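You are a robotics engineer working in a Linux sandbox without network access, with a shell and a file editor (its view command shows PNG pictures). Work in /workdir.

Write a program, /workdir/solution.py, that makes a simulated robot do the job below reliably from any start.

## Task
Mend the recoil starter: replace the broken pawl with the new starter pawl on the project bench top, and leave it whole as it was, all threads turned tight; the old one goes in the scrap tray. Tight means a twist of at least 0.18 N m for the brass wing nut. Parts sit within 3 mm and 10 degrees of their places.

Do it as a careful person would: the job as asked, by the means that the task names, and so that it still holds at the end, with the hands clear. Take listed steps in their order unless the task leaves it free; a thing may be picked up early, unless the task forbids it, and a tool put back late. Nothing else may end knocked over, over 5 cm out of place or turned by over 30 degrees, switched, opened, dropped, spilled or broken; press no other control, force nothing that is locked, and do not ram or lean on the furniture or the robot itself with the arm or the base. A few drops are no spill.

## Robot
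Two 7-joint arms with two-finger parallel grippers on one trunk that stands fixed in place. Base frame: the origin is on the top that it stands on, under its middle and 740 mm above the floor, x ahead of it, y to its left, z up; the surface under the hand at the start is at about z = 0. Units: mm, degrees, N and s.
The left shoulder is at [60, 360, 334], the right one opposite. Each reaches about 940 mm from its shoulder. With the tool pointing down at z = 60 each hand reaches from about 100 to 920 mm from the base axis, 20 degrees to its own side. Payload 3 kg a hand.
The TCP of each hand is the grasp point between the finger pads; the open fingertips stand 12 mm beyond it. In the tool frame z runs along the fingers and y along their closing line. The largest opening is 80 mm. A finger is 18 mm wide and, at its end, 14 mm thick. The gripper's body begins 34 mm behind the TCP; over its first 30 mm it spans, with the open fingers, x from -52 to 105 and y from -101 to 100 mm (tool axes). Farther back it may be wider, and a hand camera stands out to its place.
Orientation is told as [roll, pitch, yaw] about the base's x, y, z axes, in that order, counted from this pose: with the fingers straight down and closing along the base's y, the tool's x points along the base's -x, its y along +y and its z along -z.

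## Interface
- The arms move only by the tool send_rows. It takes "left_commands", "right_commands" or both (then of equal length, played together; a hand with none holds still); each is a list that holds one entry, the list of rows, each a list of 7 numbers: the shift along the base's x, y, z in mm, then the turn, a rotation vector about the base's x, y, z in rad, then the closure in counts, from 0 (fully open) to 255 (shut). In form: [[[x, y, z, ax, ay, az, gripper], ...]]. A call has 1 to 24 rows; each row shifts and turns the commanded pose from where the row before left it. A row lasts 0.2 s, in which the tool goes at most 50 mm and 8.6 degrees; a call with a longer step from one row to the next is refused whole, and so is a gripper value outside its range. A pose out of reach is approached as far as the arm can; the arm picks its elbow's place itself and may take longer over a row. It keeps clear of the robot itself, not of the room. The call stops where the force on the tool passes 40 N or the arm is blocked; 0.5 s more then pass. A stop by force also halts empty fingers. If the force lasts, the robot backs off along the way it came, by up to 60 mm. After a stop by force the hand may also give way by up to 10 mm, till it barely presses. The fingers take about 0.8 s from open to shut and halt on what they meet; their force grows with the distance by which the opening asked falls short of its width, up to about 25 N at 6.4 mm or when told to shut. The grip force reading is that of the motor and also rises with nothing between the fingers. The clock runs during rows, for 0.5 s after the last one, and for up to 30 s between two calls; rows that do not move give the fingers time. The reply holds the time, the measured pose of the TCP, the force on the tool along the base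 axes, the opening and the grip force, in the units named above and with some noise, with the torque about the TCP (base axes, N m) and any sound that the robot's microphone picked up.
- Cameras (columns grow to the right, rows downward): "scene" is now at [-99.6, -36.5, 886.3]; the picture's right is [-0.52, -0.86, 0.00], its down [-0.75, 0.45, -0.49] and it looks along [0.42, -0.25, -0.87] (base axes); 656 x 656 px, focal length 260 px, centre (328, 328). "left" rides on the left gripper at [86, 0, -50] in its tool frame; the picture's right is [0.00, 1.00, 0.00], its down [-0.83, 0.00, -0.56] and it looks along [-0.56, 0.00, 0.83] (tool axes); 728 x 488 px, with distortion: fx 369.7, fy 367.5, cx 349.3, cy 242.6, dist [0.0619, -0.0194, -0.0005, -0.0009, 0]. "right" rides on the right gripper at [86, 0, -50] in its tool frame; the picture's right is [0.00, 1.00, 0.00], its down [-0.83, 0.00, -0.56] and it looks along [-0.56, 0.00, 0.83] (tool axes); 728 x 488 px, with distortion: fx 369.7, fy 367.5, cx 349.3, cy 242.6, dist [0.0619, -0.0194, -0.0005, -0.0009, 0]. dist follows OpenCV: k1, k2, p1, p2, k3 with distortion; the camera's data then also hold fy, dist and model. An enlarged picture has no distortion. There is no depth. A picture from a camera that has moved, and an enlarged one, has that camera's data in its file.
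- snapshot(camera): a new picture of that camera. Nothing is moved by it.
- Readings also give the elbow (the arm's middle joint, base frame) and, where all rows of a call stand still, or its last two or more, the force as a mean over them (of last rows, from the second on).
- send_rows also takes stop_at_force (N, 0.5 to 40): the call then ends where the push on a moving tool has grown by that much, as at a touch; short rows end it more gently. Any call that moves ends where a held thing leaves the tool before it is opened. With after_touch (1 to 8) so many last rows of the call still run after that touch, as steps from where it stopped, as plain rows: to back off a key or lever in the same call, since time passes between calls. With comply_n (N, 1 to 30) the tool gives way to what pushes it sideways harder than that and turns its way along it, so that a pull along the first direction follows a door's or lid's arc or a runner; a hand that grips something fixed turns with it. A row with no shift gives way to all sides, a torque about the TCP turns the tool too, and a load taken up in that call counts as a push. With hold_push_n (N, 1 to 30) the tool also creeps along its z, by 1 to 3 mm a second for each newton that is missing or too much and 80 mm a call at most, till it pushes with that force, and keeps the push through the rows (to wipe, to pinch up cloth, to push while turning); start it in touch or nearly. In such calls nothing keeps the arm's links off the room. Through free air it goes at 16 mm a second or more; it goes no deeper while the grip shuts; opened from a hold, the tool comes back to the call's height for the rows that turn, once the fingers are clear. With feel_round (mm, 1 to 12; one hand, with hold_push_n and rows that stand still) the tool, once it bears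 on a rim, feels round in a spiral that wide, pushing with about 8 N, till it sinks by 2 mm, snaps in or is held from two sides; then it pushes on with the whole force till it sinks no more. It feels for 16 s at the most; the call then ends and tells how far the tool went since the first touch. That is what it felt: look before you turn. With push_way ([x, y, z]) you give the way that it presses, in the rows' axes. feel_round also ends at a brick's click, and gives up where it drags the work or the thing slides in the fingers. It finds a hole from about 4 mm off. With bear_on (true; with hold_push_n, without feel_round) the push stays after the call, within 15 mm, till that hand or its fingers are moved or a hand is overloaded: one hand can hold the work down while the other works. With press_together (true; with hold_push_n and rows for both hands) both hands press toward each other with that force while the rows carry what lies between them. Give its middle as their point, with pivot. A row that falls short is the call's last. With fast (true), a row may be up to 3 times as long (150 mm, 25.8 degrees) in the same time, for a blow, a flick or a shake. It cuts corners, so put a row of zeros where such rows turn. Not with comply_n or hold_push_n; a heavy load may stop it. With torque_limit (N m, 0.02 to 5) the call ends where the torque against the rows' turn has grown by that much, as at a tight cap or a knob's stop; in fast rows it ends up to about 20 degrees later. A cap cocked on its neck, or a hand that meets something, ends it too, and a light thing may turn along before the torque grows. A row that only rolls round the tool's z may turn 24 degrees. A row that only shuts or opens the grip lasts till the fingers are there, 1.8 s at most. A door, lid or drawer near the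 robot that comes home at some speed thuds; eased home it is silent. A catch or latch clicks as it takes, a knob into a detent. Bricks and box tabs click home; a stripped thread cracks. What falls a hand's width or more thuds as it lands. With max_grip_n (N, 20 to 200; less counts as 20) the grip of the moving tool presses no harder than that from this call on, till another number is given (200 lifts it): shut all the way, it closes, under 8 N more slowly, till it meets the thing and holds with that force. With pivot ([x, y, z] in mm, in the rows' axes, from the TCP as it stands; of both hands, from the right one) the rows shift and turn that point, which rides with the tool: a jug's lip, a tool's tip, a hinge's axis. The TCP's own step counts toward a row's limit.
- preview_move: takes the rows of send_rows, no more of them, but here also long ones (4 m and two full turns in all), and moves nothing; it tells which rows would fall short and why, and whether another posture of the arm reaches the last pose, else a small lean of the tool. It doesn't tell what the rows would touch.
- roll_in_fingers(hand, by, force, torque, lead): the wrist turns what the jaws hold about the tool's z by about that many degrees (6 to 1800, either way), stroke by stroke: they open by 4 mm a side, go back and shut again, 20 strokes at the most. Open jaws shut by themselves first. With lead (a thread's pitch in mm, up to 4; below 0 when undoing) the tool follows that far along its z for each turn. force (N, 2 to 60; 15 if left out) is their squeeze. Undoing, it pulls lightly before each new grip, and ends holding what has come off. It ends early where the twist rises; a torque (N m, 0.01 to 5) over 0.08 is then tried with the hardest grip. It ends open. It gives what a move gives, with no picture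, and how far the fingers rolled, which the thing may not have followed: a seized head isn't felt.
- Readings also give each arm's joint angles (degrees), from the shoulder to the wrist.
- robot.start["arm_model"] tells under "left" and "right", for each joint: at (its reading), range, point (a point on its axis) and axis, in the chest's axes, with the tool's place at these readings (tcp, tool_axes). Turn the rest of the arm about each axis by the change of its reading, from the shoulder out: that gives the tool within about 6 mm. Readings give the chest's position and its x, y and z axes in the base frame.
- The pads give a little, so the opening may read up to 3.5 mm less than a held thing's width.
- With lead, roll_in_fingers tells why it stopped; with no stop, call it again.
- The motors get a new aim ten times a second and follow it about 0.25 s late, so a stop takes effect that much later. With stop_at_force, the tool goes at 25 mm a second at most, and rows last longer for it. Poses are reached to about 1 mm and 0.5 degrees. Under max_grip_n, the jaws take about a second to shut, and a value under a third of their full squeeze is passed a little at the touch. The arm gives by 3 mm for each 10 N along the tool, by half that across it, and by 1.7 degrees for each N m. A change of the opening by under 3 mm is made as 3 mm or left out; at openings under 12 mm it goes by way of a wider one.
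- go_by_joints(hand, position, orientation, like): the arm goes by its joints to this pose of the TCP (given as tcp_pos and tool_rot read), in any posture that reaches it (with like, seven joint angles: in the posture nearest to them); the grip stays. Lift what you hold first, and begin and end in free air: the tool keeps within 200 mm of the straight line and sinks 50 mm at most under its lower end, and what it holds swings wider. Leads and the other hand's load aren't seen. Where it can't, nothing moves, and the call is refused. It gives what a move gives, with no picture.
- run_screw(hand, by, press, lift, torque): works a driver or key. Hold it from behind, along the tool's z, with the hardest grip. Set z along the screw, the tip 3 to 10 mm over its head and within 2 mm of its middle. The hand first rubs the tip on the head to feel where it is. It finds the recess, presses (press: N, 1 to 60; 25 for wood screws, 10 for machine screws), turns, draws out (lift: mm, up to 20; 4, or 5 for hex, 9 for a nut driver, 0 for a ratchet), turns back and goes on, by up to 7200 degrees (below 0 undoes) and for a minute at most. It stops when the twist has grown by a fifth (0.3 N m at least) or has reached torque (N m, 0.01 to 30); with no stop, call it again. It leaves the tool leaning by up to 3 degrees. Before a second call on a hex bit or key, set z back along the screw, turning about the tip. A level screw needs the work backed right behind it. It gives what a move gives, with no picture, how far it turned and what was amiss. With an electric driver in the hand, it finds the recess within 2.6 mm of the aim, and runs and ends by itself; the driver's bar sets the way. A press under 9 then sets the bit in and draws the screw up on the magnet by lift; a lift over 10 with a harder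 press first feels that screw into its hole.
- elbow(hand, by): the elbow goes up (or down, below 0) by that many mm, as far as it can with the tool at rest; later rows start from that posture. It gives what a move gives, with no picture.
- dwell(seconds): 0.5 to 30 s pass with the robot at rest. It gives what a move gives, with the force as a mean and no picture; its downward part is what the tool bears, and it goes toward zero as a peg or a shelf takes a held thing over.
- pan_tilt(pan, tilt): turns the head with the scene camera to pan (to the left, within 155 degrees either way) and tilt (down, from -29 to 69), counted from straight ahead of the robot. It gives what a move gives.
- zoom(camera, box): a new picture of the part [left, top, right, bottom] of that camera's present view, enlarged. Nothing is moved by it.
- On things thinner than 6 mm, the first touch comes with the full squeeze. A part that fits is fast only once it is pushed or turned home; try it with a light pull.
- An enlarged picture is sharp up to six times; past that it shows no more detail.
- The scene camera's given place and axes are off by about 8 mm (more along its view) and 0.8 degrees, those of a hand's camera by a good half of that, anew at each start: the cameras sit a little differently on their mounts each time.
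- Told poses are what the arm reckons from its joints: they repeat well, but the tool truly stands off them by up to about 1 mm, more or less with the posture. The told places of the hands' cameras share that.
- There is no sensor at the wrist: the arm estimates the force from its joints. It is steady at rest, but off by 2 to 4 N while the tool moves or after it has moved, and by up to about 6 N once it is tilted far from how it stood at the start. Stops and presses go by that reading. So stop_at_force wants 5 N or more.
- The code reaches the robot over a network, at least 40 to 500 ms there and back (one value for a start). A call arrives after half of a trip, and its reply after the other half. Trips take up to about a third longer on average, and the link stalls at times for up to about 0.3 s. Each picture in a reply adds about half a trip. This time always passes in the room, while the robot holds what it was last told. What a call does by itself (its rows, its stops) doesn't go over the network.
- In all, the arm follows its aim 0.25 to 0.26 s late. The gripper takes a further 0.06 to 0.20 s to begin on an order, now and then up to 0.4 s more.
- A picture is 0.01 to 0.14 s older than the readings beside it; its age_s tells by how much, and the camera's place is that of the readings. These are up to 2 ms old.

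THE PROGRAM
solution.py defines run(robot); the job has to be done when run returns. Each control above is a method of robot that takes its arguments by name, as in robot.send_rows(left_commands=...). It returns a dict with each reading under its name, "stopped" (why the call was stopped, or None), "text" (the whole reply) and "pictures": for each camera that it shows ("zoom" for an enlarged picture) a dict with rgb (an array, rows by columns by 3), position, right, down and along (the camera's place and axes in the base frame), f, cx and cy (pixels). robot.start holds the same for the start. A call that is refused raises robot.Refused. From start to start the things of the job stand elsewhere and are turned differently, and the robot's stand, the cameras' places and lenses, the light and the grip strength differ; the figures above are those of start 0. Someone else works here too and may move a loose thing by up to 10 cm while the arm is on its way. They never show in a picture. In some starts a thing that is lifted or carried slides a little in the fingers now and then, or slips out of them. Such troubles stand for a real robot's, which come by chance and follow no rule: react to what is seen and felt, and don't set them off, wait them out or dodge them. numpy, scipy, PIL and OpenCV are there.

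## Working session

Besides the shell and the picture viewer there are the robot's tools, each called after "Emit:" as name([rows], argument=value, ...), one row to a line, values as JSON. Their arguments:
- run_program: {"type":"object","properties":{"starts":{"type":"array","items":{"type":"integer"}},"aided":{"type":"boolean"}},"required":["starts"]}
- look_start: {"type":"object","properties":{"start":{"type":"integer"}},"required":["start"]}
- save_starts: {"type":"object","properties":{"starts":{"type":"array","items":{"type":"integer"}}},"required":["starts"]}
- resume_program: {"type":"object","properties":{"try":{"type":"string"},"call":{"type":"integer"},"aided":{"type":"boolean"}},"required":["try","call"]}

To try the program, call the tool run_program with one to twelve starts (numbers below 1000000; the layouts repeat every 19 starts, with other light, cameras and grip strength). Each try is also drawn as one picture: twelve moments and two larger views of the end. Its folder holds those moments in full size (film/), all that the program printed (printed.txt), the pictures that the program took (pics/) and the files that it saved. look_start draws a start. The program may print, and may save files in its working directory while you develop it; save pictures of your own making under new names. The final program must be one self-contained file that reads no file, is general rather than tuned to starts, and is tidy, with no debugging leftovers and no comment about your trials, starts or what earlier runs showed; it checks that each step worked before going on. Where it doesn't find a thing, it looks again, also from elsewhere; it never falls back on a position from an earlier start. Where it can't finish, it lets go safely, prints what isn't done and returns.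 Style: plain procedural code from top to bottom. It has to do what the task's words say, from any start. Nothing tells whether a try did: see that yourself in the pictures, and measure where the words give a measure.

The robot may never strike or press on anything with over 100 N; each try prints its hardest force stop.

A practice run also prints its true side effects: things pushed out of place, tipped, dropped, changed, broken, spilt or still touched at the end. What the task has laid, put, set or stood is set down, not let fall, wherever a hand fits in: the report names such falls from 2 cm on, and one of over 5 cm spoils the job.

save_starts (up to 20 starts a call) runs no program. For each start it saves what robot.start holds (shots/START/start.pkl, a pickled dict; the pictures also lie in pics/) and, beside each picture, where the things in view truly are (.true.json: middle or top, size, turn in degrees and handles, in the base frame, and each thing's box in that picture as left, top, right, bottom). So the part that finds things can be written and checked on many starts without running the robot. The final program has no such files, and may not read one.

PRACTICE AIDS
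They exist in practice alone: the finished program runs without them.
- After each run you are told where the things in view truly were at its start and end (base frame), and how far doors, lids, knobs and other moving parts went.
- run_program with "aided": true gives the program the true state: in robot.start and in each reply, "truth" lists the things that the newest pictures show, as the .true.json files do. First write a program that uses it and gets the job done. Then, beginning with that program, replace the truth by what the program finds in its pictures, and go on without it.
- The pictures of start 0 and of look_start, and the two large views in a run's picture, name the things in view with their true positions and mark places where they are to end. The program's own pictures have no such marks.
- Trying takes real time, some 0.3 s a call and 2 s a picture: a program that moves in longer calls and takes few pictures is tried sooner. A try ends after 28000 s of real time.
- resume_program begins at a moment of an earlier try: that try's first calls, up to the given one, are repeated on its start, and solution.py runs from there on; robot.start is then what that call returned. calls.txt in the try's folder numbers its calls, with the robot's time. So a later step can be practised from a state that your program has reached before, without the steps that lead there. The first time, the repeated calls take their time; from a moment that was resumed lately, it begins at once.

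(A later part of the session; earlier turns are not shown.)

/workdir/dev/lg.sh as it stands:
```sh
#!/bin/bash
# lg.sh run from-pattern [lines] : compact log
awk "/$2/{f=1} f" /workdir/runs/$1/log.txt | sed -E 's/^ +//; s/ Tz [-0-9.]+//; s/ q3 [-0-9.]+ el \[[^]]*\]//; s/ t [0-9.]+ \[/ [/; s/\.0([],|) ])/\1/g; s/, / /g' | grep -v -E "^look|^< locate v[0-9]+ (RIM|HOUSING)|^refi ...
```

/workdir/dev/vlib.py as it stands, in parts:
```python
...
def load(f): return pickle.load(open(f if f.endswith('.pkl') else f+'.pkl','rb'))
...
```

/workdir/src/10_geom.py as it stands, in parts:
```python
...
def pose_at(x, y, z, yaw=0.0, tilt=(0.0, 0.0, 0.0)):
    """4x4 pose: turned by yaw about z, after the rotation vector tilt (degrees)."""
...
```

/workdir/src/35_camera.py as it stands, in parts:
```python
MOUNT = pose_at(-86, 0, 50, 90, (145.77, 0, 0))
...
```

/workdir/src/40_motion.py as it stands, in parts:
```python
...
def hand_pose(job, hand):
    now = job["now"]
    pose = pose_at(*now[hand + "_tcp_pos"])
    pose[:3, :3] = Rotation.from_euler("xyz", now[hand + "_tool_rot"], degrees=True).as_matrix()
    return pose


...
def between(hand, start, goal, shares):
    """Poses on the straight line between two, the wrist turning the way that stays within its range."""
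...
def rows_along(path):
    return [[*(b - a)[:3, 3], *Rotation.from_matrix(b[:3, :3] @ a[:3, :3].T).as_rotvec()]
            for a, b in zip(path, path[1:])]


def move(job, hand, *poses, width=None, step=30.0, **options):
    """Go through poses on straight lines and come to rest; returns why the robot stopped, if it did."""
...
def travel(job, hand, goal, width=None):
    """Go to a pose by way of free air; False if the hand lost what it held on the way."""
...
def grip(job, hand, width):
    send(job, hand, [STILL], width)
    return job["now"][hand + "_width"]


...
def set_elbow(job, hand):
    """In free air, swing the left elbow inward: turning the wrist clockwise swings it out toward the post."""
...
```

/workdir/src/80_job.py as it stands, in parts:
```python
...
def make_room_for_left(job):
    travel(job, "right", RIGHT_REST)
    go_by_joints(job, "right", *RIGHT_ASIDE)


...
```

```bash
cd /workdir && for r in 020_start19 021_start19 024_start19 024_start29 024_start3 024_start33 024_start5 024_start6 024_start7 024_start12 020_start35; do echo "== $r"; awk '/> unscrew_nut/{f=1} /> lift_off/{f=0} /> screw_nut_down/{f=1; printf "\nSCREW "} /scrap_the/{f=0} f' runs/$r/log.txt | grep -E "SCREW|send#[0-9]+ l (9|10|1[0-9]|2[0-9]) " | sed -E 's/.*(SCREW).*/\1/; s/.*\] \[[-0-9.]+, [-0-9.]+, ([-0-9]+)\.[0-9]\] F.*q3 ([-0-9]+)\.[0-9] el \[([-0-9]+).*/y\1:q\2/' | tr '\n' ' '; echo; done
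```

```text
== 020_start19
y-49:q6 y160:q23 y159:q22 y-19:q-11 y160:q23 y-19:q-10 y157:q24 y-19:q-9 y161:q24 y-19:q-8 y159:q25 y-20:q-8 y161:q25 y-19:q-8 y161:q24 y-19:q-7 y160:q25 y-19:q-8 y158:q26 y-19:q-8 y161:q24 y-20:q-7 y159:q25 y-19:q-8 y159:q26 y-19:q-8 SCREW y-19:q-10 y159:q23 y-19:q-10 y159:q24 y-20:q-9 y159:q23 y-19:q-10 y160:q23 y-19:q-10 y159:q24 y-20:q-9 y160:q23 y-20:q-10 y159:q24 y-19:q-9 y159:q23 y-20:q-9 y159:q23 y-20:q-10 y160:q24 y-19:q-9 y-19:q-10 y-19:q-9 y-60:q-2 y-44:q-4 
== 021_start19
y-65:q8 y159:q23 y159:q22 y-20:q-11 y159:q22 y-20:q-11 y160:q21 y-19:q-10 y157:q23 y-19:q-11 y161:q22 y-19:q-11 y159:q22 y-20:q-11 y160:q23 y-20:q-10 y159:q23 y-20:q-10 y159:q22 y-20:q-10 y160:q22 y-20:q-11 y159:q22 y-20:q-11 y160:q22 y-20:q-11 SCREW y-160:q19 y-20:q-6 y159:q26 y-20:q-5 y159:q27 y-20:q-5 y159:q28 y-20:q-4 y159:q28 y-20:q-4 y159:q29 y-20:q-3 y159:q29 y-20:q-2 y159:q30 y-20:q-2 y159:q30 y-21:q-2 y159:q30 y-19:q-2 y159:q30 y-20:q-2 y-14:q-3 
== 024_start19
y-65:q8 y159:q23 y159:q23 y-19:q-11 y160:q22 y-19:q-4 y158:q38 y-19:q38 y160:q59 y-84:q47 y-142:q56 y-85:q49 y-58:q52 y2:q44 y-58:q51 y-143:q63 y-143:q57 
== 024_start29
y-65:q7 y-64:q0 y165:q24 y-19:q-8 y159:q26 y-19:q-7 y160:q26 y-19:q-7 y159:q26 y-20:q-6 y159:q26 y-19:q-6 y161:q27 y-21:q-6 y160:q27 y-19:q-5 y159:q28 y-20:q-3 y159:q28 y-19:q-4 y160:q29 y-19:q-3 y159:q30 y-20:q-2 y160:q30 y-19:q-2 SCREW y-25:q-5 y159:q27 y-19:q-5 y160:q28 y-20:q-4 y160:q29 y-20:q-5 y159:q29 y-20:q-3 y-21:q-3 y160:q30 y-19:q-3 y159:q29 y-19:q-3 y159:q30 y-20:q-2 y159:q29 y-20:q-3 y160:q29 y-20:q-2 y-20:q-3 y-20:q-2 y-20:q-3 
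== 024_start3
y-64:q9 y-67:q1 y162:q26 y-19:q-7 y159:q26 y-20:q-7 y159:q26 y-19:q-7 y160:q26 y-20:q-7 y159:q27 y-20:q-7 y160:q26 y-19:q-7 y158:q27 y-20:q-5 y160:q26 y-19:q-5 y159:q27 y-20:q-6 y160:q26 y-20:q-5 y159:q26 y-19:q-5 y160:q26 y-20:q-6 SCREW y-31:q-10 y159:q20 y-20:q-12 y160:q20 y-20:q-13 y160:q20 y-20:q-13 y160:q19 y-19:q-13 y159:q19 y-20:q-13 y160:q20 y-19:q-13 y159:q20 y-20:q-12 y160:q20 y-19:q-12 y160:q20 y-19:q-12 y159:q20 y-20:q-12 y-20:q-13 y-20:q-13 
== 024_start33
y-65:q8 y177:q21 y177:q21 y-19:q-8 y160:q25 y-20:q-7 y160:q24 y-19:q-7 y158:q26 y-20:q-6 y160:q26 y-19:q-6 y159:q26 y-19:q-6 y160:q27 y-20:q-4 y159:q27 y-19:q-5 y160:q28 y-19:q-5 y159:q27 y-19:q-4 y160:q27 y-19:q-5 y159:q28 y-19:q-6 SCREW y-142:q13 y-20:q-9 y159:q24 y-21:q-9 y159:q24 y-20:q-8 y159:q24 y-20:q-9 y159:q23 y-18:q-8 y159:q24 y-20:q-9 y160:q23 y-20:q-8 y159:q24 y-20:q-9 y159:q24 y-19:q-10 y159:q24 y-19:q-9 y159:q24 y-20:q-8 y-20:q-9 y-7:q-12 
== 024_start5
y-65:q8 y-72:q0 y160:q22 y-19:q-9 y159:q24 y-20:q-7 y159:q23 y-20:q-8 y159:q23 y-19:q-8 y159:q24 y-20:q-6 y160:q26 y-20:q-5 y158:q27 y-19:q-6 y159:q26 y-20:q-5 y160:q26 y-19:q-6 y159:q26 y-19:q-5 y161:q26 y-19:q-5 y159:q27 y-20:q-4 SCREW y-33:q-7 y159:q23 y-18:q-8 y160:q24 y-19:q-7 y160:q25 y-20:q-6 y159:q26 y-20:q-6 y159:q25 y-20:q-6 y159:q25 y-20:q-6 y159:q25 y-20:q-6 y159:q25 y-20:q-7 y160:q25 y-20:q-5 y159:q25 y-20:q-6 y-20:q-5 y-20:q-6 
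== 024_start6
y-65:q8 y147:q27 y147:q26 y-20:q-10 y148:q26 y-20:q-9 y156:q25 y-20:q-9 y159:q23 y-19:q-9 y159:q24 y-20:q-9 y160:q23 y-19:q-8 y159:q24 y-20:q-9 y160:q23 y-19:q-8 y159:q24 y-19:q-9 y159:q24 y-20:q-9 y159:q24 y-19:q-8 y159:q24 y-19:q-10 SCREW y-8:q-8 y-8:q-8 y159:q27 y-19:q-5 y160:q28 y-19:q-4 y160:q29 y-19:q-3 y159:q28 y-20:q-4 y160:q29 y-19:q-3 y160:q30 y-20:q-2 y159:q30 y-20:q-2 y160:q30 y-19:q-2 y159:q31 y-20:q-1 y159:q31 y-69:q25 y-34:q14 y-20:q11 y-19:q10 y-10:q8 
== 024_start7
y-64:q9 y148:q26 y148:q25 y-19:q-10 y147:q25 y-19:q-9 y159:q24 y-20:q-10 y160:q24 y-19:q-9 y159:q23 y-19:q-10 y160:q23 y-20:q-8 y161:q24 y-19:q-10 y159:q23 y-19:q-9 y160:q24 y-19:q-10 y159:q24 y-19:q-9 y159:q23 y-19:q-9 y161:q24 y-19:q-10 SCREW y-8:q-7 y-8:q-7 y159:q27 y-18:q-5 y160:q28 y-20:q-5 y159:q28 y-20:q-6 y159:q27 y-20:q-5 y159:q27 y-19:q-5 y159:q27 y-20:q-5 y159:q27 y-19:q-5 y159:q27 y-19:q-5 y159:q28 y-20:q-4 y160:q29 y-20:q-4 y-19:q-3 y-20:q-3 
== 024_start12
y-65:q8 y147:q27 y148:q25 y-19:q-10 y147:q25 y-20:q-9 y147:q26 y-19:q-9 y159:q24 y-20:q-9 y159:q25 y-20:q-8 y159:q26 y-19:q-8 y160:q26 y-19:q-7 y159:q27 y-20:q-7 y159:q27 y-20:q-6 y159:q27 y160:q28 y-19:q-6 y160:q27 y-19:q-6 y159:q27 y-19:q-6 SCREW y-10:q-5 y-10:q-4 y159:q29 y-20:q-3 y159:q30 y-19:q-3 y159:q30 y-20:q-2 y160:q31 y-20:q-2 y159:q31 y-20:q-1 y159:q32 y-19:q-1 y159:q31 y-20:q-2 y159:q31 y-20:q-1 y159:q31 y-20:q-2 y159:q31 y-19:q-2 y-19:q-1 y-15:q-2 
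== 020_start35
y-50:q6 y-35:q-5 y159:q24 y-19:q-8 y159:q25 y-20:q-6 y160:q26 y-19:q-5 y160:q27 y-19:q-5 y160:q27 y-19:q-4 y161:q28 y-19:q-4 y159:q27 y-19:q-4 y161:q27 y-19:q-4 y158:q28 y-19:q-4 y160:q28 y-19:q-4 y159:q28 y-20:q-3 y160:q28 y-20:q-3 SCREW y-35:q-3 y159:q27 y-20:q-5 y159:q27 y-20:q-5 y159:q27 y-20:q-5 y159:q27 y-20:q-5 y159:q28 y-20:q-4 y159:q28 y-20:q-4 y159:q30 y-20:q-1 y-21:q-2 y160:q31 y-19:q-1 y159:q30 y-19:q-2 y160:q30 y-19:q-0 y-19:q-1 y-19:q-0 y-60:q18 y-45:q4 
```

```bash
cd /workdir && head -12 runs/024_start19/log.txt | cut -c1-260; echo; head -12 runs/021_start19/log.txt | cut -c1-260; ls runs/024_start19 | grep -v '^v' ; sed -n 28,48p runs/024_start19/calls.txt | cut -c1-250; awk '/> screw_nut_down/{f=1} f' runs/024_start6/log.txt | grep -E "send#|TRUTH" | tail -75 | head -50| cut -c1-200
```

```text
['stopped', 'text', 'clock', 'left_tcp_pos', 'left_tool_rot', 'left_contact_force', 'left_torque', 'left_width', 'left_grasp_force', 'left_joint angles', 'left_elbow', 'right_tcp_pos', 'right_tool_rot', 'right_contact_force', 'right_torque', 'right_width', 'ri
===== find_the_things after call 0
send#1 r 6 t 2.0 [429.7, -620.3, 349.9] [0.0, 0.0, -0.1] F [0.2, 0.4, 0.2] Tz 0.01 w 80.0 q3 -3.4 el [45.1, -355.9, 660.0] 
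      TRUTH recoil starter [277.0, -308.0, 44.0] -21.0 0
      TRUTH guide plate [257.0, -300.0, 68.0] -21.0 0
      TRUTH starter pawl [169.0, -102.0, 18.0] -44.0 0
      TRUTH scrap tray [485.0, -452.0, 15.0] -55.0 0
      TRUTH leaflet [663.0, -190.0, 133.0] -57.0 0
      TRUTH parts board [165.0, -106.0, 6.0] -44.0 0
> go_by_joints right [339 -765 352] [0 0 14] [17 -25 -65 125 -25 70]
< go_by_joints  = True 
send#3 l 6 t 6.7 [349.8, -120.4, 338.4] [0.1, 0.0, 0.0] F [0.2, 0.2, -0.6] Tz 0.02 w 80.0 q3 13.8 el [111.0, 281.0, 646.9] 

['stopped', 'text', 'clock', 'left_tcp_pos', 'left_tool_rot', 'left_contact_force', 'left_torque', 'left_width', 'left_grasp_force', 'left_joint angles', 'left_elbow', 'right_tcp_pos', 'right_tool_rot', 'right_contact_force', 'right_torque', 'right_width', 'ri
===== find_the_things after call 0
send#1 r 4 t 1.6 [429.8, -620.3, 350.2] [0.1, 0.0, 0.0] F [0.1, 0.3, 0.0] Tz -0.05 w 80.0 q3 -3.4 el [45.0, -356.2, 659.9] 
      TRUTH recoil starter [277.0, -308.0, 44.0] -21.0 0
      TRUTH guide plate [257.0, -300.0, 68.0] -21.0 0
      TRUTH starter pawl [169.0, -102.0, 18.0] -44.0 0
      TRUTH scrap tray [485.0, -452.0, 15.0] -55.0 0
      TRUTH leaflet [663.0, -190.0, 133.0] -57.0 0
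      TRUTH parts board [165.0, -106.0, 6.0] -44.0 0
> go_by_joints right [339 -765 352] [0 0 14] [17 -25 -65 125 -25 70]
< go_by_joints  = True 
send#3 l 6 t 6.3 [350.2, -120.4, 338.6] [0.1, 0.0, 0.0] F [0.9, -0.3, -1.3] Tz 0.0 w 80.0 q3 13.8 el [110.9, 280.7, 647.2] 
calls.txt
film
film.png
log.txt
pics
printed.txt
solution.py
state_find_the_things.pkl
state_open_the_starter.pkl
28 60.7 s send_rows
29 62.0 s send_rows
30 64.8 s send_rows
31 66.6 s send_rows
32 66.9 s snapshot
33 73.0 s send_rows
34 74.4 s send_rows
35 77.2 s send_rows
36 79.1 s send_rows
37 79.4 s snapshot
38 85.9 s send_rows
39 87.8 s send_rows
40 91.3 s send_rows
41 93.1 s send_rows
42 93.3 s snapshot
43 99.3 s send_rows
44 100.7 s send_rows
45 102.8 s send_rows
46 105.0 s send_rows
47 105.2 s snapshot
48 106.9 s send_rows
    send#312 l 1 t 625.3 [370.0, -220.7, 89.1] [0.1, 0.0, -121.3] F [-1.3, 0.0, -2.4] Tz 0.04 w 17.0 q3 28.6 el [251.1, 172.1, 520.1] 
          TRUTH brass wing nut [370.0, -220.0, 83.0] -120.0 0
    send#313 l 1 t 626.2 [370.5, -220.6, 89.1] [0.1, 0.1, -127.1] F [-2.0, 0.0, -2.0] Tz -0.07 w 17.0 q3 29.6 el [254.2, 173.0, 519.1] 
          TRUTH brass wing nut [371.0, -220.0, 83.0] -126.0 0
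    send#314 l 1 t 627.2 [370.4, -220.5, 89.1] [0.1, 0.1, -133.1] F [0.3, 0.2, -2.6] Tz -0.05 w 17.0 q3 30.6 el [256.0, 175.2, 518.0] 
          TRUTH brass wing nut [371.0, -220.0, 83.0] -132.0 0
    send#315 l 1 t 628.2 [370.4, -220.4, 89.1] [0.1, 0.1, -139.3] F [0.0, 1.5, -2.1] Tz -0.11 w 17.0 q3 31.7 el [258.9, 176.7, 516.9] 
          TRUTH brass wing nut [371.0, -220.0, 83.0] -138.0 0
    send#316 l 1 t 629.2 [370.1, -220.4, 88.8] [0.1, 0.1, -145.3] F [0.2, 0.7, -2.9] Tz -0.03 w 17.0 q3 32.6 el [262.0, 178.0, 515.9] 
          TRUTH brass wing nut [371.0, -220.0, 83.0] -144.0 0
    send#317 l 1 t 630.2 [370.5, -220.1, 88.8] [0.1, 0.2, -151.4] F [-0.9, -0.4, -2.8] Tz 0.0 w 17.0 q3 33.6 el [264.0, 180.1, 514.0] 
          TRUTH brass wing nut [371.0, -219.0, 83.0] -150.0 0
    send#318 l 1 t 631.2 [370.1, -221.0, 89.2] [0.1, 0.2, -157.4] F [-0.8, 1.6, -2.7] Tz 0.06 w 17.0 q3 34.6 el [266.1, 181.1, 513.0] 
          TRUTH brass wing nut [371.0, -220.0, 83.0] -156.0 0
    send#319 l 1 t 632.2 [370.1, -220.8, 89.2] [0.1, 0.2, -163.3] F [-1.4, 1.3, -2.3] Tz 0.1 w 17.0 q3 35.6 el [269.0, 183.0, 512.1] 
          TRUTH brass wing nut [371.0, -220.0, 83.0] -162.0 0
    send#320 l 1 t 633.1 [370.1, -220.8, 89.2] [0.1, 0.2, -169.2] F [-1.1, 2.3, -1.6] Tz -0.04 w 17.0 q3 36.5 el [272.2, 184.0, 510.0] 
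          TRUTH brass wing nut [371.0, -220.0, 83.0] -168.0 0
    send#321 l 1 t 634.1 [370.5, -220.6, 89.2] [0.1, 0.2, -175.3] F [0.0, 1.1, -4.0] Tz 0.02 w 17.0 q3 37.5 el [273.8, 185.9, 509.2] 
          TRUTH brass wing nut [371.0, -220.0, 83.0] -174.0 0
    send#322 l 1 t 635.1 [370.5, -220.5, 89.2] [-0.1, -0.1, 178.7] F [-0.2, 0.4, -0.6] Tz -0.03 w 17.0 q3 38.6 el [277.0, 188.0, 505.9] 
          TRUTH brass wing nut [371.0, -220.0, 83.0] -180.0 0
    send#323 l 1 t 636.0 [370.5, -220.5, 89.2] [-0.1, 0.0, 172.7] F [-0.2, 0.4, 0.3] Tz -0.09 w 17.0 q3 39.5 el [280.2, 188.9, 505.0] 
          TRUTH brass wing nut [371.0, -220.0, 83.0] 174.0 0
    send#324 l 1 t 637.0 [370.3, -220.4, 89.3] [0.0, 0.0, 166.9] F [0.0, -0.6, 0.7] Tz -0.05 w 17.0 q3 40.4 el [281.9, 191.0, 504.0] 
          TRUTH brass wing nut [371.0, -220.0, 83.0] 170.0 0
    send#325 l 1 t 637.9 [370.2, -220.3, 89.7] [0.0, 0.0, 160.7] F [-0.3, 1.2, 1.0] Tz -0.12 w 16.6 q3 41.4 el [284.1, 193.1, 502.1] 
    send#326 l 3 t 640.4 [370.2, -221.0, 89.5] [0.1, 0.0, 160.7] F [0.8, -1.0, 0.6] Tz 0.07 w 47.7 q3 41.3 el [283.9, 191.9, 502.0] 
    send#329 l 25 t 647.6 [370.6, -220.6, 89.3] [-0.3, 0.1, -10.5] F [-1.1, 0.1, 0.4] Tz 0.07 w 47.7 q3 8.0 el [200.9, 142.9, 533.8] 
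    send#330 l 1 t 649.2 [370.6, -220.6, 89.3] [-0.3, 0.1, -10.5] F [-1.1, 0.2, 0.6] Tz 0.06 w 17.0 q3 8.0 el [200.9, 142.9, 533.8] 
    send#331 l 1 t 650.2 [370.6, -220.6, 89.3] [-0.2, 0.1, -16.6] F [-1.2, 1.3, 0.4] Tz 0.19 w 17.0 q3 9.1 el [204.0, 145.0, 533.1] 
          TRUTH brass wing nut [371.0, -220.0, 83.0] 167.0 0
    send#332 l 1 t 651.2 [370.6, -220.6, 89.3] [0.0, 0.1, -22.6] F [-0.1, 1.1, 1.9] Tz 0.11 w 16.6 q3 10.1 el [206.1, 146.2, 533.0] 
    send#333 l 1 t 652.2 [370.7, -220.6, 89.3] [0.0, 0.0, -28.3] F [0.4, 0.5, 1.7] Tz 0.2 w 17.0 q3 11.2 el [209.0, 146.9, 531.9] 
    send#334 l 1 t 653.1 [370.6, -220.6, 89.3] [0.0, 0.0, -34.4] F [-0.3, 0.1, 1.8] Tz 0.09 w 17.0 q3 12.3 el [210.9, 149.1, 532.0] 
          TRUTH brass wing nut [371.0, -220.0, 83.0] 162.0 0
    send#335 l 1 t 654.1 [370.7, -220.7, 89.3] [0.0, 0.0, -40.2] F [0.0, -0.7, 1.2] Tz 0.13 w 17.0 q3 13.4 el [214.0, 150.0, 530.9] 
          TRUTH brass wing nut [371.0, -220.0, 83.0] 158.0 0
    send#336 l 1 t 655.2 [370.7, -220.6, 89.3] [0.0, 0.0, -46.1] F [-0.4, 0.2, 1.3] Tz 0.17 w 17.0 q3 14.5 el [217.0, 152.0, 531.0] 
    send#337 l 1 t 656.1 [370.9, -220.6, 89.4] [0.0, 0.0, -52.2] F [0.2, -1.4, 1.9] Tz 0.16 w 17.0 q3 15.6 el [219.3, 153.1, 530.0] 
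    send#338 l 1 t 657.2 [370.8, -220.7, 89.4] [0.0, 0.0, -58.2] F [-0.4, 0.9, 1.7] Tz 0.05 w 17.0 q3 16.8 el [221.9, 154.9, 529.9] 
    send#339 l 1 t 658.1 [370.7, -220.5, 89.4] [0.0, 0.0, -64.0] F [-0.3, 2.0, 2.4] Tz 0.23 w 17.0 q3 17.8 el [225.0, 155.9, 529.1] 
          TRUTH brass wing nut [371.0, -220.0, 83.0] 152.0 0
    send#340 l 1 t 659.2 [370.7, -220.5, 89.4] [0.0, 0.0, -69.7] F [-1.3, 0.8, 2.5] Tz 0.24 w 17.0 q3 18.9 el [226.9, 157.9, 529.2] 
          TRUTH brass wing nut [371.0, -220.0, 83.0] 146.0 0
    send#341 l 1 t 660.1 [370.7, -220.5, 89.4] [0.0, 0.0, -75.6] F [0.3, -1.7, 1.1] Tz 0.44 w 17.0 q3 20.0 el [230.0, 158.9, 528.0] 
          TRUTH brass wing nut [371.0, -220.0, 83.0] 141.0 0
    send#342 l 1 t 661.1 [370.7, -220.4, 89.4] [0.0, -0.1, -81.2] F [-0.5, -1.1, 1.7] Tz 0.73 w 17.4 q3 21.0 el [231.9, 161.1, 526.9] 
          TRUTH brass wing nut [371.0, -220.0, 83.0] 136.0 0
    send#343 l 3 t 662.9 [370.7, -220.4, 89.4] [0.0, 0.0, -82.3] F [0.1, 0.1, 0.0] Tz 0.0 w 48.5 q3 21.2 el [233.1, 161.0, 526.9] 
```

```bash
cd /workdir && awk '/> screw_nut_down/{f=1} f' runs/024_start6/log.txt | grep -E "send#|TRUTH" | tail -104 | head -30| cut -c1-260; grep -E "send#(35|38|40) " runs/024_start19/log.txt | cut -c1-200; ls runs/024_start19/film runs/024_start19/pics | head -40
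```

```text
          TRUTH brass wing nut [371.0, -220.0, 83.0] -31.0 0
    send#298 l 1 t 610.2 [370.5, -220.9, 89.3] [0.0, 0.0, -37.2] F [-1.3, 1.2, 1.4] Tz 0.02 w 17.0 q3 13.4 el [214.2, 150.1, 531.0] 
          TRUTH brass wing nut [371.0, -220.0, 83.0] -36.0 0
    send#299 l 1 t 611.2 [370.5, -221.0, 89.3] [0.0, -0.1, -43.2] F [-0.2, 0.7, 1.0] Tz 0.06 w 17.0 q3 14.5 el [216.0, 150.9, 531.0] 
          TRUTH brass wing nut [371.0, -220.0, 83.0] -42.0 0
    send#300 l 1 t 612.2 [370.5, -221.0, 89.3] [0.0, -0.1, -49.1] F [-0.5, 0.6, 1.0] Tz 0.03 w 17.0 q3 15.6 el [219.0, 152.8, 529.9] 
          TRUTH brass wing nut [371.0, -220.0, 83.0] -48.0 0
    send#301 l 1 t 613.1 [370.5, -221.0, 89.3] [0.0, -0.1, -55.2] F [-0.3, 0.3, 1.7] Tz 0.07 w 17.0 q3 16.7 el [222.0, 154.0, 530.1] 
          TRUTH brass wing nut [371.0, -220.0, 83.0] -54.0 0
    send#302 l 1 t 614.1 [370.4, -221.0, 89.3] [0.0, -0.1, -61.1] F [0.5, 1.0, 1.2] Tz 0.01 w 17.0 q3 17.8 el [224.0, 156.0, 529.1] 
          TRUTH brass wing nut [371.0, -220.0, 83.0] -60.0 0
    send#303 l 1 t 615.8 [370.4, -221.0, 89.2] [0.0, 0.0, -67.2] F [-0.1, -0.6, 1.0] Tz 0.0 w 17.0 q3 18.9 el [226.9, 158.2, 527.9] 
          TRUTH brass wing nut [371.0, -220.0, 83.0] -66.0 0
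    send#304 l 1 t 616.8 [370.4, -221.1, 89.2] [0.1, 0.0, -73.2] F [1.0, 0.2, 1.4] Tz -0.01 w 17.0 q3 20.0 el [230.0, 159.2, 526.9] 
          TRUTH brass wing nut [371.0, -220.0, 83.0] -72.0 0
    send#305 l 1 t 617.8 [370.4, -221.1, 89.2] [0.1, 0.0, -79.3] F [-1.2, -0.4, 1.1] Tz -0.01 w 17.0 q3 21.2 el [233.0, 160.8, 526.9] 
          TRUTH brass wing nut [371.0, -220.0, 83.0] -79.0 0
    send#306 l 1 t 619.5 [370.3, -221.1, 89.2] [0.1, 0.0, -85.2] F [-1.0, -1.0, 0.4] Tz 0.0 w 17.0 q3 22.2 el [235.1, 162.0, 526.0] 
          TRUTH brass wing nut [371.0, -220.0, 83.0] -84.0 0
    send#307 l 1 t 620.5 [370.3, -221.0, 89.2] [0.0, 0.0, -91.3] F [-0.1, -0.7, -3.1] Tz 0.06 w 17.0 q3 23.3 el [237.9, 164.0, 525.0] 
          TRUTH brass wing nut [371.0, -220.0, 83.0] -90.0 0
    send#308 l 1 t 621.5 [370.2, -220.9, 89.2] [0.0, 0.0, -97.2] F [0.1, 0.1, -2.9] Tz 0.06 w 17.0 q3 24.4 el [240.8, 165.0, 524.0] 
          TRUTH brass wing nut [371.0, -220.0, 83.0] -96.0 0
    send#309 l 1 t 622.4 [370.2, -220.9, 89.2] [0.1, 0.0, -103.2] F [0.6, -0.5, -1.6] Tz 0.13 w 17.0 q3 25.4 el [243.1, 167.1, 522.9] 
          TRUTH brass wing nut [371.0, -220.0, 83.0] -102.0 0
    send#310 l 1 t 623.4 [370.1, -220.8, 89.1] [0.1, 0.0, -109.3] F [-0.2, -1.0, -1.7] Tz 0.06 w 17.0 q3 26.5 el [246.1, 169.1, 522.1] 
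          TRUTH brass wing nut [370.0, -220.0, 83.0] -108.0 0
    send#311 l 1 t 624.4 [370.1, -220.8, 89.1] [0.1, 0.0, -115.2] F [-1.4, -1.8, -2.0] Tz 0.13 w 17.0 q3 27.5 el [249.1, 169.8, 521.1] 
          TRUTH brass wing nut [370.0, -220.0, 83.0] -114.0 0
    send#312 l 1 t 625.3 [370.0, -220.7, 89.1] [0.1, 0.0, -121.3] F [-1.3, 0.0, -2.4] Tz 0.04 w 17.0 q3 28.6 el [251.1, 172.1, 520.1] 
  send#35 l 9 t 77.2 [257.4, -300.3, 91.5] [-0.2, 0.1, -19.6] F [4.4, -2.0, -0.8] Tz 0.07 w 16.8 q3 -4.7 el [126.0, 95.2, 513.9] 
    send#38 l 24 t 85.9 [256.2, -300.2, 91.3] [0.1, 0.3, 158.6] F [0.4, 1.4, 0.1] Tz -0.14 w 47.8 q3 38.7 el [239.1, 132.0, 485.9] 
  send#40 l 10 t 91.3 [257.3, -300.1, 92.4] [0.1, 0.1, -19.5] F [3.5, 2.0, 1.4] Tz -0.08 w 16.8 q3 38.8 el [238.9, 131.9, 485.1] !! the left forearm leant on something, up to 15 N
runs/024_start19/film:
00_0s.png
01_21s.png
02_46s.png
03_65s.png
04_86s.png
05_105s.png
06_118s.png
07_141s.png
08_167s.png
09_200s.png
10_235s.png
11_263s.png

runs/024_start19/pics:
000_left.json
000_left.png
000_right.json
000_right.png
000_scene.json
000_scene.png
007_left.json
007_left.png
011_left.json
011_left.png
014_left.json
014_left.png
016_left.json
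016_left.png
019_left.json
019_left.png
021_left.json
021_left.png
025_left.json
025_left.png
026_zoom.json
026_zoom.png
031_left.json
031_left.png
033_left.json
```

```bash
cd /workdir && cat dev/lay.py; python3 dev/lay.py 2>&1 | head -30; ls dev; cat dev/mk.sh
```

```text
import json,glob,numpy as np,cv2
ims=[]
for s in range(19):
    d={}
    for f in glob.glob(f'shots/{s}/pics/*.true.json'):
        j=json.load(open(f))
        for t in (j if isinstance(j,list) else j.get('things',[])):
            if 'centre' in t and 'size' in t: d[t['name']]=t
    if s==0: print({k:(v['size'],list(v)) for k,v in d.items()})
    im=np.full((480,440,3),255,np.uint8)
    P=lambda x,y:(int((260-y)*0.5),int((900-x)*0.5))
    for x in range(0,901,100): cv2.line(im,P(x,260),P(x,-700),(225,225,225))
    for y in range(-600,201,100): cv2.line(im,P(0,y),P(900,y),(225,225,225) if y else (160,160,160))
    for k,t in d.items():
        a=np.radians(t['yaw']); R=np.array([[np.cos(a),-np.sin(a)],[np.sin(a),np.cos(a)]])
        c=np.array([[1,1],[1,-1],[-1,-1],[-1,1]])*np.array(t['size'][:2])/2@R.T+t['centre'][:2]
        cv2.polylines(im,[np.array([P(*p) for p in c])],True,(200,0,0) if k=='leaflet' else (0,0,0),1,cv2.LINE_AA)
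    cv2.circle(im,P(60,-360),40,(0,0,200)); cv2.circle(im,P(400,100),3,(0,0,200),-1)
    cv2.putText(im,str(s),(5,20),0,.7,(0,0,0),2)
    ims.append(im)
ims.append(ims[0]*0)
cv2.imwrite('/tmp/m.png',np.vstack([np.hstack(ims[i:i+5]) for i in range(0,20,5)]))
{'recoil starter': ([230.0, 176.0, 88.0], ['name', 'centre', 'size', 'yaw', 'tilt', 'foot_top_z']), 'guide plate': ([58.0, 58.0, 12.0], ['name', 'centre', 'size', 'yaw', 'tilt', 'foot_top_z']), 'starter pawl': ([11.0, 31.0, 11.0], ['name', 'centre', 'size', 'yaw', 'tilt', 'foot_top_z']), 'leaflet': ([420.0, 193.0, 265.0], ['name', 'centre', 'size', 'yaw', 'tilt', 'foot_top_z', 'box']), 'scrap tray': ([140.0, 110.0, 30.0], ['name', 'centre', 'size', 'yaw', 'tilt', 'foot_top_z'])}
base.py
c1.py
c2.py
c4.npy
cal4.py
cal6.pkl
cal6b.pkl
dbg.py
e1.py
e10.py
e2.py
e3.py
e4.py
e5.py
e6.py
e7.py
e8.py
e9.py
lay.py
lg.sh
m1.py
m2.py
m3.py
mk.sh
mont.py
p1.py
q1.py
q2.py
q3.py
q4.py
q5.py
q6.py
r1.py
r2.py
r3.py
r4.py
rest.py
st.py
sub.py
t1.py
top.py
vlib.py
#!/bin/bash
cd /workdir; : > solution.py
for f in src/*.py "$@"; do cat $f >> solution.py; printf '\n\n' >> solution.py; done
python -m py_compile solution.py
```

View /workdir/runs/024_start19/film/05_105s.png

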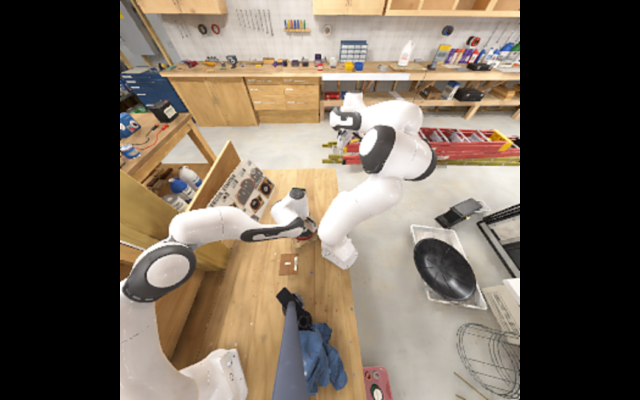

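```bash
cd /workdir && python3 - <<'E'
import json,glob
for s in range(19):
    d={}
    for f in glob.glob(f'shots/{s}/pics/*.true.json'):
        j=json.load(open(f))
        for t in (j if isinstance(j,list) else j.get('things',[])):
            if 'centre' in t: d[t['name']]=t
    print(s,[(k[:7],d[k]['centre'][:2],d[k]['yaw']) for k in ('guide plate','starter pawl','scrap tray') if k in d])
E
cat > dev/e11.py <<'E'
def run(robot):
    import re
    job = {"robot": robot, "now": robot.start, "starter": pose_at(257,-300,0), "mount": {"left": MOUNT, "right": MOUNT}, "width": {"left": 80, "right": 80},
           "held": {"left": None, "right": None}, "at": {}, "on": {}}
    make_room_for_left(job)
    print(job['now']['right_joint angles'])
    move(job, "left", pose_at(350, -120, hand_pose(job, "left")[2, 3]))
    travel(job, "left", pose_at(320, -290, 200, -60))
    set_elbow(job, 'left')
    grip(job, 'left', 48)
    first = True
    for z, lean in (90, 0), (90, 10), (135, 0), (65, 0):
      for y in (-260, -300, -330) if (z, lean) == (90, 0) else (-300,):
        out = []
        for yaw in range(10, -211, -15):
            path = [hand_pose(job, 'left')] + between('left', hand_pose(job, 'left'), pose_at(300, y, z, yaw, (0, lean, 0)), [0.33, 0.66, 1])[0]
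            path += [pose_at(300 - 5 * k, y, z, yaw, (0, lean, 0)) for k in range(1, 21)]
            t = robot.preview_move(left_commands=[[[*map(float, r), 100.0] for r in rows_along(path)]])['text']
            if first and 'fall short' in t: print(t); first = False
            m = re.search(r'row (\d+):', t)
            out.append('%d:%s' % (yaw, 300 - 5 * (int(m.group(1)) - 3) if m else '-'))
        print(z, lean, y, ' '.join(out))
E
dev/mk.sh dev/e11.py
```

```text
0 [('guide p', [257.0, -300.0], -21.0), ('starter', [169.0, -102.0], -44.0), ('scrap t', [485.0, -452.0], -55.0)]
1 [('guide p', [362.0, -216.0], -74.0), ('starter', [168.0, -109.0], -48.0), ('scrap t', [507.0, -456.0], -44.0)]
2 [('guide p', [383.0, -185.0], -68.0), ('starter', [152.0, -124.0], -66.0), ('scrap t', [493.0, -466.0], -44.0)]
3 [('guide p', [287.0, -297.0], -68.0), ('starter', [146.0, -118.0], -43.0), ('scrap t', [516.0, -455.0], -41.0)]
4 [('guide p', [368.0, -179.0], -42.0), ('starter', [185.0, -107.0], -35.0), ('scrap t', [486.0, -448.0], -41.0)]
5 [('guide p', [340.0, -306.0], -72.0), ('starter', [205.0, -129.0], -45.0), ('scrap t', [547.0, -489.0], -14.0)]
6 [('guide p', [371.0, -220.0], -47.0), ('starter', [183.0, -133.0], -51.0), ('scrap t', [493.0, -468.0], -60.0)]
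7 [('guide p', [364.0, -239.0], -44.0), ('starter', [182.0, -112.0], -43.0), ('scrap t', [511.0, -451.0], -20.0)]
8 [('guide p', [363.0, -205.0], -28.0), ('starter', [174.0, -113.0], -36.0), ('scrap t', [492.0, -447.0], -35.0)]
9 [('guide p', [305.0, -297.0], -52.0), ('starter', [214.0, -134.0], -38.0), ('scrap t', [501.0, -452.0], -54.0)]
10 [('guide p', [269.0, -282.0], -64.0), ('starter', [165.0, -101.0], -42.0), ('scrap t', [501.0, -435.0], -33.0)]
11 [('guide p', [406.0, -179.0], -51.0), ('starter', [148.0, -121.0], -51.0), ('scrap t', [506.0, -456.0], -70.0)]
12 [('guide p', [353.0, -215.0], -48.0), ('starter', [141.0, -123.0], -61.0), ('scrap t', [496.0, -465.0], -28.0)]
13 [('guide p', [327.0, -250.0], -67.0), ('starter', [162.0, -140.0], -50.0), ('scrap t', [494.0, -463.0], -37.0)]
14 [('guide p', [306.0, -276.0], -2.0), ('starter', [174.0, -99.0], -42.0), ('scrap t', [500.0, -437.0], -41.0)]
15 [('guide p', [266.0, -297.0], -62.0), ('starter', [184.0, -107.0], -50.0), ('scrap t', [516.0, -435.0], -58.0)]
16 [('guide p', [424.0, -244.0], -36.0), ('starter', [195.0, -161.0], -35.0), ('scrap t', [560.0, -486.0], -30.0)]
17 [('guide p', [351.0, -223.0], -17.0), ('starter', [175.0, -109.0], -57.0), ('scrap t', [518.0, -444.0], -64.0)]
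18 [('guide p', [267.0, -314.0], -34.0), ('scrap t', [476.0, -466.0], -39.0)]
```

Emit:
run_program(starts=[0], aided=true)

```text
start 0: the program ran to its end; ended at 44 s after 96 calls; force stops 0; side effects: none; picture: runs/025_start0/film.png
truly, at the start (base frame, mm): recoil starter middle [277.0, -308.0, 44.0], turned -21.0 degrees; guide plate middle [257.0, -300.0, 68.0], turned -21.0 degrees; starter pawl middle [169.0, -102.0, 18.0], turned -44.0 degrees; scrap tray inside top [485.0, -452.0, 4.0], turned -55.0 degrees; leaflet middle [663.0, -190.0, 133.0], turned -57.0 degrees; scrap tray middle [485.0, -452.0, 15.0], turned -55.0 degrees
truly, at the end (base frame, mm): recoil starter middle [277.0, -308.0, 44.0], turned -21.0 degrees; guide plate middle [257.0, -300.0, 68.0], turned -21.0 degrees; starter pawl middle [169.0, -102.0, 18.0], turned -44.0 degrees; scrap tray inside top [485.0, -452.0, 4.0], turned -55.0 degrees; scrap tray middle [485.0, -452.0, 15.0], turned -55.0 degrees; parts board middle [165.0, -106.0, 6.0], turned -44.0 degrees; leaflet middle [663.0, -190.0, 133.0], turned -57.0 degrees
[15.8, -26.5, -64.1, 126.3, -25.5, 68.0, -49.7]
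left hand would fall short: row 17, 18, 19, 20, 21, 22, 23 (row 17: the arm would meet the robot's body; short by 7.0 mm and 0.0 degrees; no clear posture reaches the last pose from here; it does with the tool turned by [-12.0, 9.0, 0.0] degrees about the base axes)
90 0 -260 10:230 -5:- -20:205 -35:225 -50:235 -65:235 -80:230 -95:205 -110:- -125:- -140:- -155:- -170:- -185:- -200:210
90 0 -300 10:255 -5:245 -20:220 -35:235 -50:245 -65:250 -80:250 -95:245 -110:225 -125:200 -140:210 -155:200 -170:200 -185:200 -200:205
90 0 -330 10:260 -5:260 -20:250 -35:220 -50:245 -65:255 -80:255 -95:255 -110:245 -125:230 -140:210 -155:210 -170:205 -185:210 -200:215
90 10 -300 10:215 -5:- -20:- -35:220 -50:240 -65:250 -80:250 -95:250 -110:245 -125:210 -140:210 -155:215 -170:215 -185:210 -200:215
135 0 -300 10:220 -5:- -20:- -35:- -50:210 -65:215 -80:215 -95:200 -110:- -125:- -140:- -155:- -170:- -185:- -200:-
65 0 -300 10:260 -5:250 -20:220 -35:225 -50:245 -65:250 -80:250 -95:245 -110:225 -125:200 -140:200 -155:200 -170:200 -185:200 -200:205
```

```bash
cd /workdir && grep -E "send#(27[0-9]|28[0-9]|29[0-6]) " runs/024_start6/log.txt | cut -c1-260; grep -n "TRUTH broken pawl" runs/024_start12/log.txt | tail -8; dev/lg.sh 024_start12 hover_over_tray 30
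```

```text
    send#270 l 1 t 576.3 [370.5, -220.2, 89.2] [-0.1, -0.2, -74.0] F [-1.6, 2.7, 0.7] Tz 0.09 w 17.0 q3 21.0 el [232.0, 160.9, 528.1] 
    send#271 l 1 t 577.3 [370.4, -220.2, 89.2] [0.0, -0.1, -80.1] F [-1.2, 3.3, 0.7] Tz -0.05 w 17.0 q3 22.1 el [235.1, 162.8, 527.2] 
    send#272 l 1 t 578.2 [370.6, -220.7, 89.2] [0.0, -0.1, -86.1] F [0.0, 1.3, -0.2] Tz -0.09 w 17.0 q3 23.1 el [237.9, 164.1, 526.0] 
    send#273 l 1 t 579.2 [370.6, -220.7, 89.2] [0.0, -0.1, -91.9] F [0.7, 0.9, 1.3] Tz -0.11 w 17.0 q3 24.2 el [240.0, 164.9, 525.0] 
    send#274 l 1 t 580.2 [370.5, -220.7, 89.2] [0.1, -0.1, -98.0] F [0.2, -1.5, -3.2] Tz -0.08 w 17.0 q3 25.2 el [243.0, 167.1, 524.0] 
    send#275 l 1 t 581.2 [370.4, -220.7, 89.2] [0.1, 0.0, -104.2] F [-0.8, -0.6, -2.3] Tz -0.06 w 17.0 q3 26.3 el [245.9, 169.0, 523.0] 
    send#276 l 1 t 582.1 [370.4, -220.6, 89.2] [0.1, 0.0, -110.0] F [0.4, -0.2, -1.6] Tz 0.0 w 17.0 q3 27.3 el [248.1, 169.9, 521.9] 
    send#277 l 1 t 583.2 [370.4, -220.5, 89.2] [-0.2, 0.1, -116.0] F [-0.2, 0.0, -0.6] Tz -0.03 w 17.0 q3 28.5 el [251.0, 172.0, 519.9] 
    send#278 l 1 t 584.1 [370.3, -220.5, 89.2] [-0.2, 0.1, -121.8] F [-0.4, 0.1, 0.5] Tz -0.02 w 17.0 q3 29.4 el [252.9, 172.9, 519.1] 
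    send#279 l 1 t 585.1 [370.3, -220.4, 89.2] [-0.1, 0.1, -127.9] F [-0.3, 0.3, 0.5] Tz -0.06 w 17.0 q3 30.5 el [256.0, 175.1, 518.0] 
    send#280 l 1 t 586.1 [370.5, -220.3, 89.2] [-0.1, -0.2, -134.1] F [-2.2, 0.5, -1.3] Tz -0.01 w 17.0 q3 31.6 el [259.0, 177.0, 517.0] 
    send#281 l 1 t 587.1 [370.5, -220.3, 89.2] [-0.1, -0.1, -140.0] F [-0.2, 2.2, 1.2] Tz -0.01 w 17.0 q3 32.6 el [262.0, 178.0, 515.9] 
    send#282 l 1 t 588.0 [370.4, -220.3, 89.2] [-0.1, 0.0, -146.1] F [0.7, 3.2, -0.9] Tz 0.02 w 17.0 q3 33.5 el [264.1, 180.0, 513.9] 
    send#283 l 1 t 589.0 [370.0, -220.9, 89.2] [0.0, 0.0, -152.1] F [-3.0, 4.1, -0.1] Tz 0.1 w 17.0 q3 34.5 el [266.0, 181.0, 513.1] 
    send#284 l 1 t 590.0 [370.1, -220.9, 89.3] [-0.1, -0.2, -158.3] F [0.4, 1.1, 0.9] Tz 0.12 w 17.0 q3 35.7 el [269.2, 183.2, 511.0] 
    send#285 l 1 t 590.9 [370.0, -220.8, 89.2] [0.0, -0.2, -164.1] F [0.3, 0.3, 0.0] Tz 0.04 w 17.0 q3 36.6 el [272.1, 183.9, 509.9] 
    send#286 l 1 t 592.0 [370.0, -220.8, 89.2] [0.1, -0.2, -169.9] F [0.5, -1.2, -0.4] Tz -0.02 w 17.0 q3 37.5 el [274.0, 186.0, 508.1] 
    send#287 l 1 t 592.9 [370.0, -220.8, 89.2] [-0.2, 0.1, -175.9] F [-0.7, 0.1, 2.0] Tz -0.03 w 17.0 q3 38.3 el [275.8, 187.1, 506.9] 
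    send#288 l 1 t 593.9 [370.0, -220.7, 89.2] [-0.1, 0.1, 178.0] F [0.3, 0.3, 1.3] Tz 0.03 w 17.0 q3 39.2 el [279.1, 188.0, 506.1] 
    send#289 l 1 t 594.8 [370.1, -220.7, 89.2] [-0.2, -0.4, 171.7] F [-3.3, 2.8, 1.0] Tz 0.08 w 17.0 q3 40.4 el [282.2, 190.0, 502.9] 
    send#290 l 1 t 595.8 [370.1, -220.7, 89.2] [-0.2, -0.4, 165.9] F [-1.0, 1.6, -0.9] Tz -0.05 w 17.0 q3 41.3 el [284.1, 192.0, 501.2] 
    send#291 l 1 t 596.8 [370.1, -220.6, 89.2] [-0.1, -0.2, 159.8] F [-3.0, 2.3, -1.0] Tz -0.06 w 17.0 q3 42.1 el [285.8, 193.2, 500.0] 
    send#292 l 3 t 599.3 [370.1, -220.7, 89.3] [-0.1, -0.2, 159.8] F [-1.1, -0.8, 0.7] Tz 0.03 w 48.1 q3 42.1 el [285.8, 193.2, 500.0] 
    send#294 l 24 t 605.6 [370.4, -221.0, 89.3] [-0.4, 0.0, -19.5] F [-0.4, 0.3, 0.6] Tz 0.06 w 48.1 q3 10.2 el [205.9, 146.2, 533.2] 
    send#295 l 1 t 607.4 [370.5, -220.9, 89.3] [-0.3, 0.0, -19.6] F [-0.1, 0.8, 1.0] Tz 0.07 w 17.0 q3 10.2 el [205.9, 146.2, 533.2] 
    send#296 l 1 t 608.3 [370.5, -220.9, 89.3] [-0.4, 0.0, -25.5] F [-1.5, -0.5, 1.1] Tz 0.01 w 17.0 q3 11.4 el [209.2, 148.0, 531.9] 
9:      TRUTH broken pawl [370.0, -241.0, 55.0] -48.0 0
392:          TRUTH broken pawl [370.0, -241.0, 69.0] -49.0 0
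397:            TRUTH broken pawl [280.0, 22.0, 18.0] -85.0 0
399:              TRUTH broken pawl [280.0, 21.0, 6.0] -85.0 0
1040:          TRUTH broken pawl [281.0, 21.0, 20.0] -86.0 1
1044:        TRUTH broken pawl [453.0, -487.0, 9.0] 3.0 90
> hover_over_tray 
send#356 r 28 [480.3 -465.5 84.9] [0 -0.2 -0.2] F [1.4 0.5 -1.3] w 0 !! stopped in row 3 (right hand): the held thing left the tool; the commanded pose is now the measure
TRUTH broken pawl [453 -487 9] 3 90
< hover_over_tray  = False 
> let_go right
send#357 r 1 [480.3 -465.4 84.9] [-0.1 -0.3 -0.2] F [1.2 0.3 -1.3] w 36 
send#358 r 3 [480.5 -465.2 120] [0.1 0 -0.1] F [0.8 -1 -0.8] w 36 
> seek right broken pawl
< in_reach right (466.6 -483.8 190|45 t0) = True 
send#360 r 9 [467.1 -483.7 190.5] [-0.1 -0.2 44.7] F [0.2 0.5 -0.2] w 80 
< match_part v66 broken pawl (540.7 -520.6 6|-22.8 t0) 10 = [0.54 (543.8 -523.6 18.3|169 t93.6)] 
< match_part v67 broken pawl (508.7 -531.6 6|67.2 t0) 10 = [0.43 (497.7 -531.8 17.5|-118.1 t90)] 
< match_part v68 broken pawl (357.7 -361.6 6|44.7 t0) 10 = [0.47 (364.2 -367.9 25.5|41.7 t90)] 
< match_part v69 broken pawl (422.6 -494.7 11.5|59.7 t90) 10 = [0.56 (429.8 -483.6 5.2|-116.9 t101.4)] 
< match_part v70 broken pawl (436.6 -420.7 11.5|-24.3 t90) 10 = [0.55 (438.6 -419.8 17.5|-24.4 t82.5)] 
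< match_part v71 broken pawl (434.6 -402.7 11.5|-24.3 t90) 10 = [0.58 (442.8 -411.5 17.3|-27.6 t82.5)] 
< match_part v72 broken pawl (390.9 -287.6 11.5|5.7 t90) 10 = [0.06 (380.8 -299.9 25.5|1.9 t90)] 
< match_part v73 broken pawl (368.9 -331.6 17|44.7 t180) 10 = [0.54 (358.2 -333.5 16.9|-143.8 t95.3)] 
< match_part v74 broken pawl (455.6 -499.7 11.5|-114.3 t90) 10 = [0.70 (453.8 -504.3 5.6|-116.8 t81.5)] 
< scan right broken pawl v65 (480.7 -469.6 66.3|179.7 t0.2) = [0.70 (453.8 -504.3 5.6|-116.8 t81.5)] 
< in_reach right (475.5 -450.3 190|-75 t0) = True 
send#372 r 19 [474.7 -450.3 189.6] [0 0 -74.9] F [-1.3 -1.3 -1.8] w 80 
< match_part v76 broken pawl (473.7 -403.6 6|-120.3 t0) 10 = [0.55 (486.1 -404 5.5|-118.8 t85.7)] 
< match_part v77 broken pawl (448.7 -486.6 6|97.2 t0) 10 = [0.86 (449 -495 5.6|93.2 t90)] 
< scan right broken pawl v75 (480.7 -469.6 66.3|179.7 t0.2) = [0.86 (449 -495 5.6|93.2 t90)] 
< seek  = None (449 -495 5.6|93.2 t90)
send#376 r 5 [474.2 -449.5 290] [0.1 -0.1 -74.8] F [0.7 0.1 -2.2] w 80 
```

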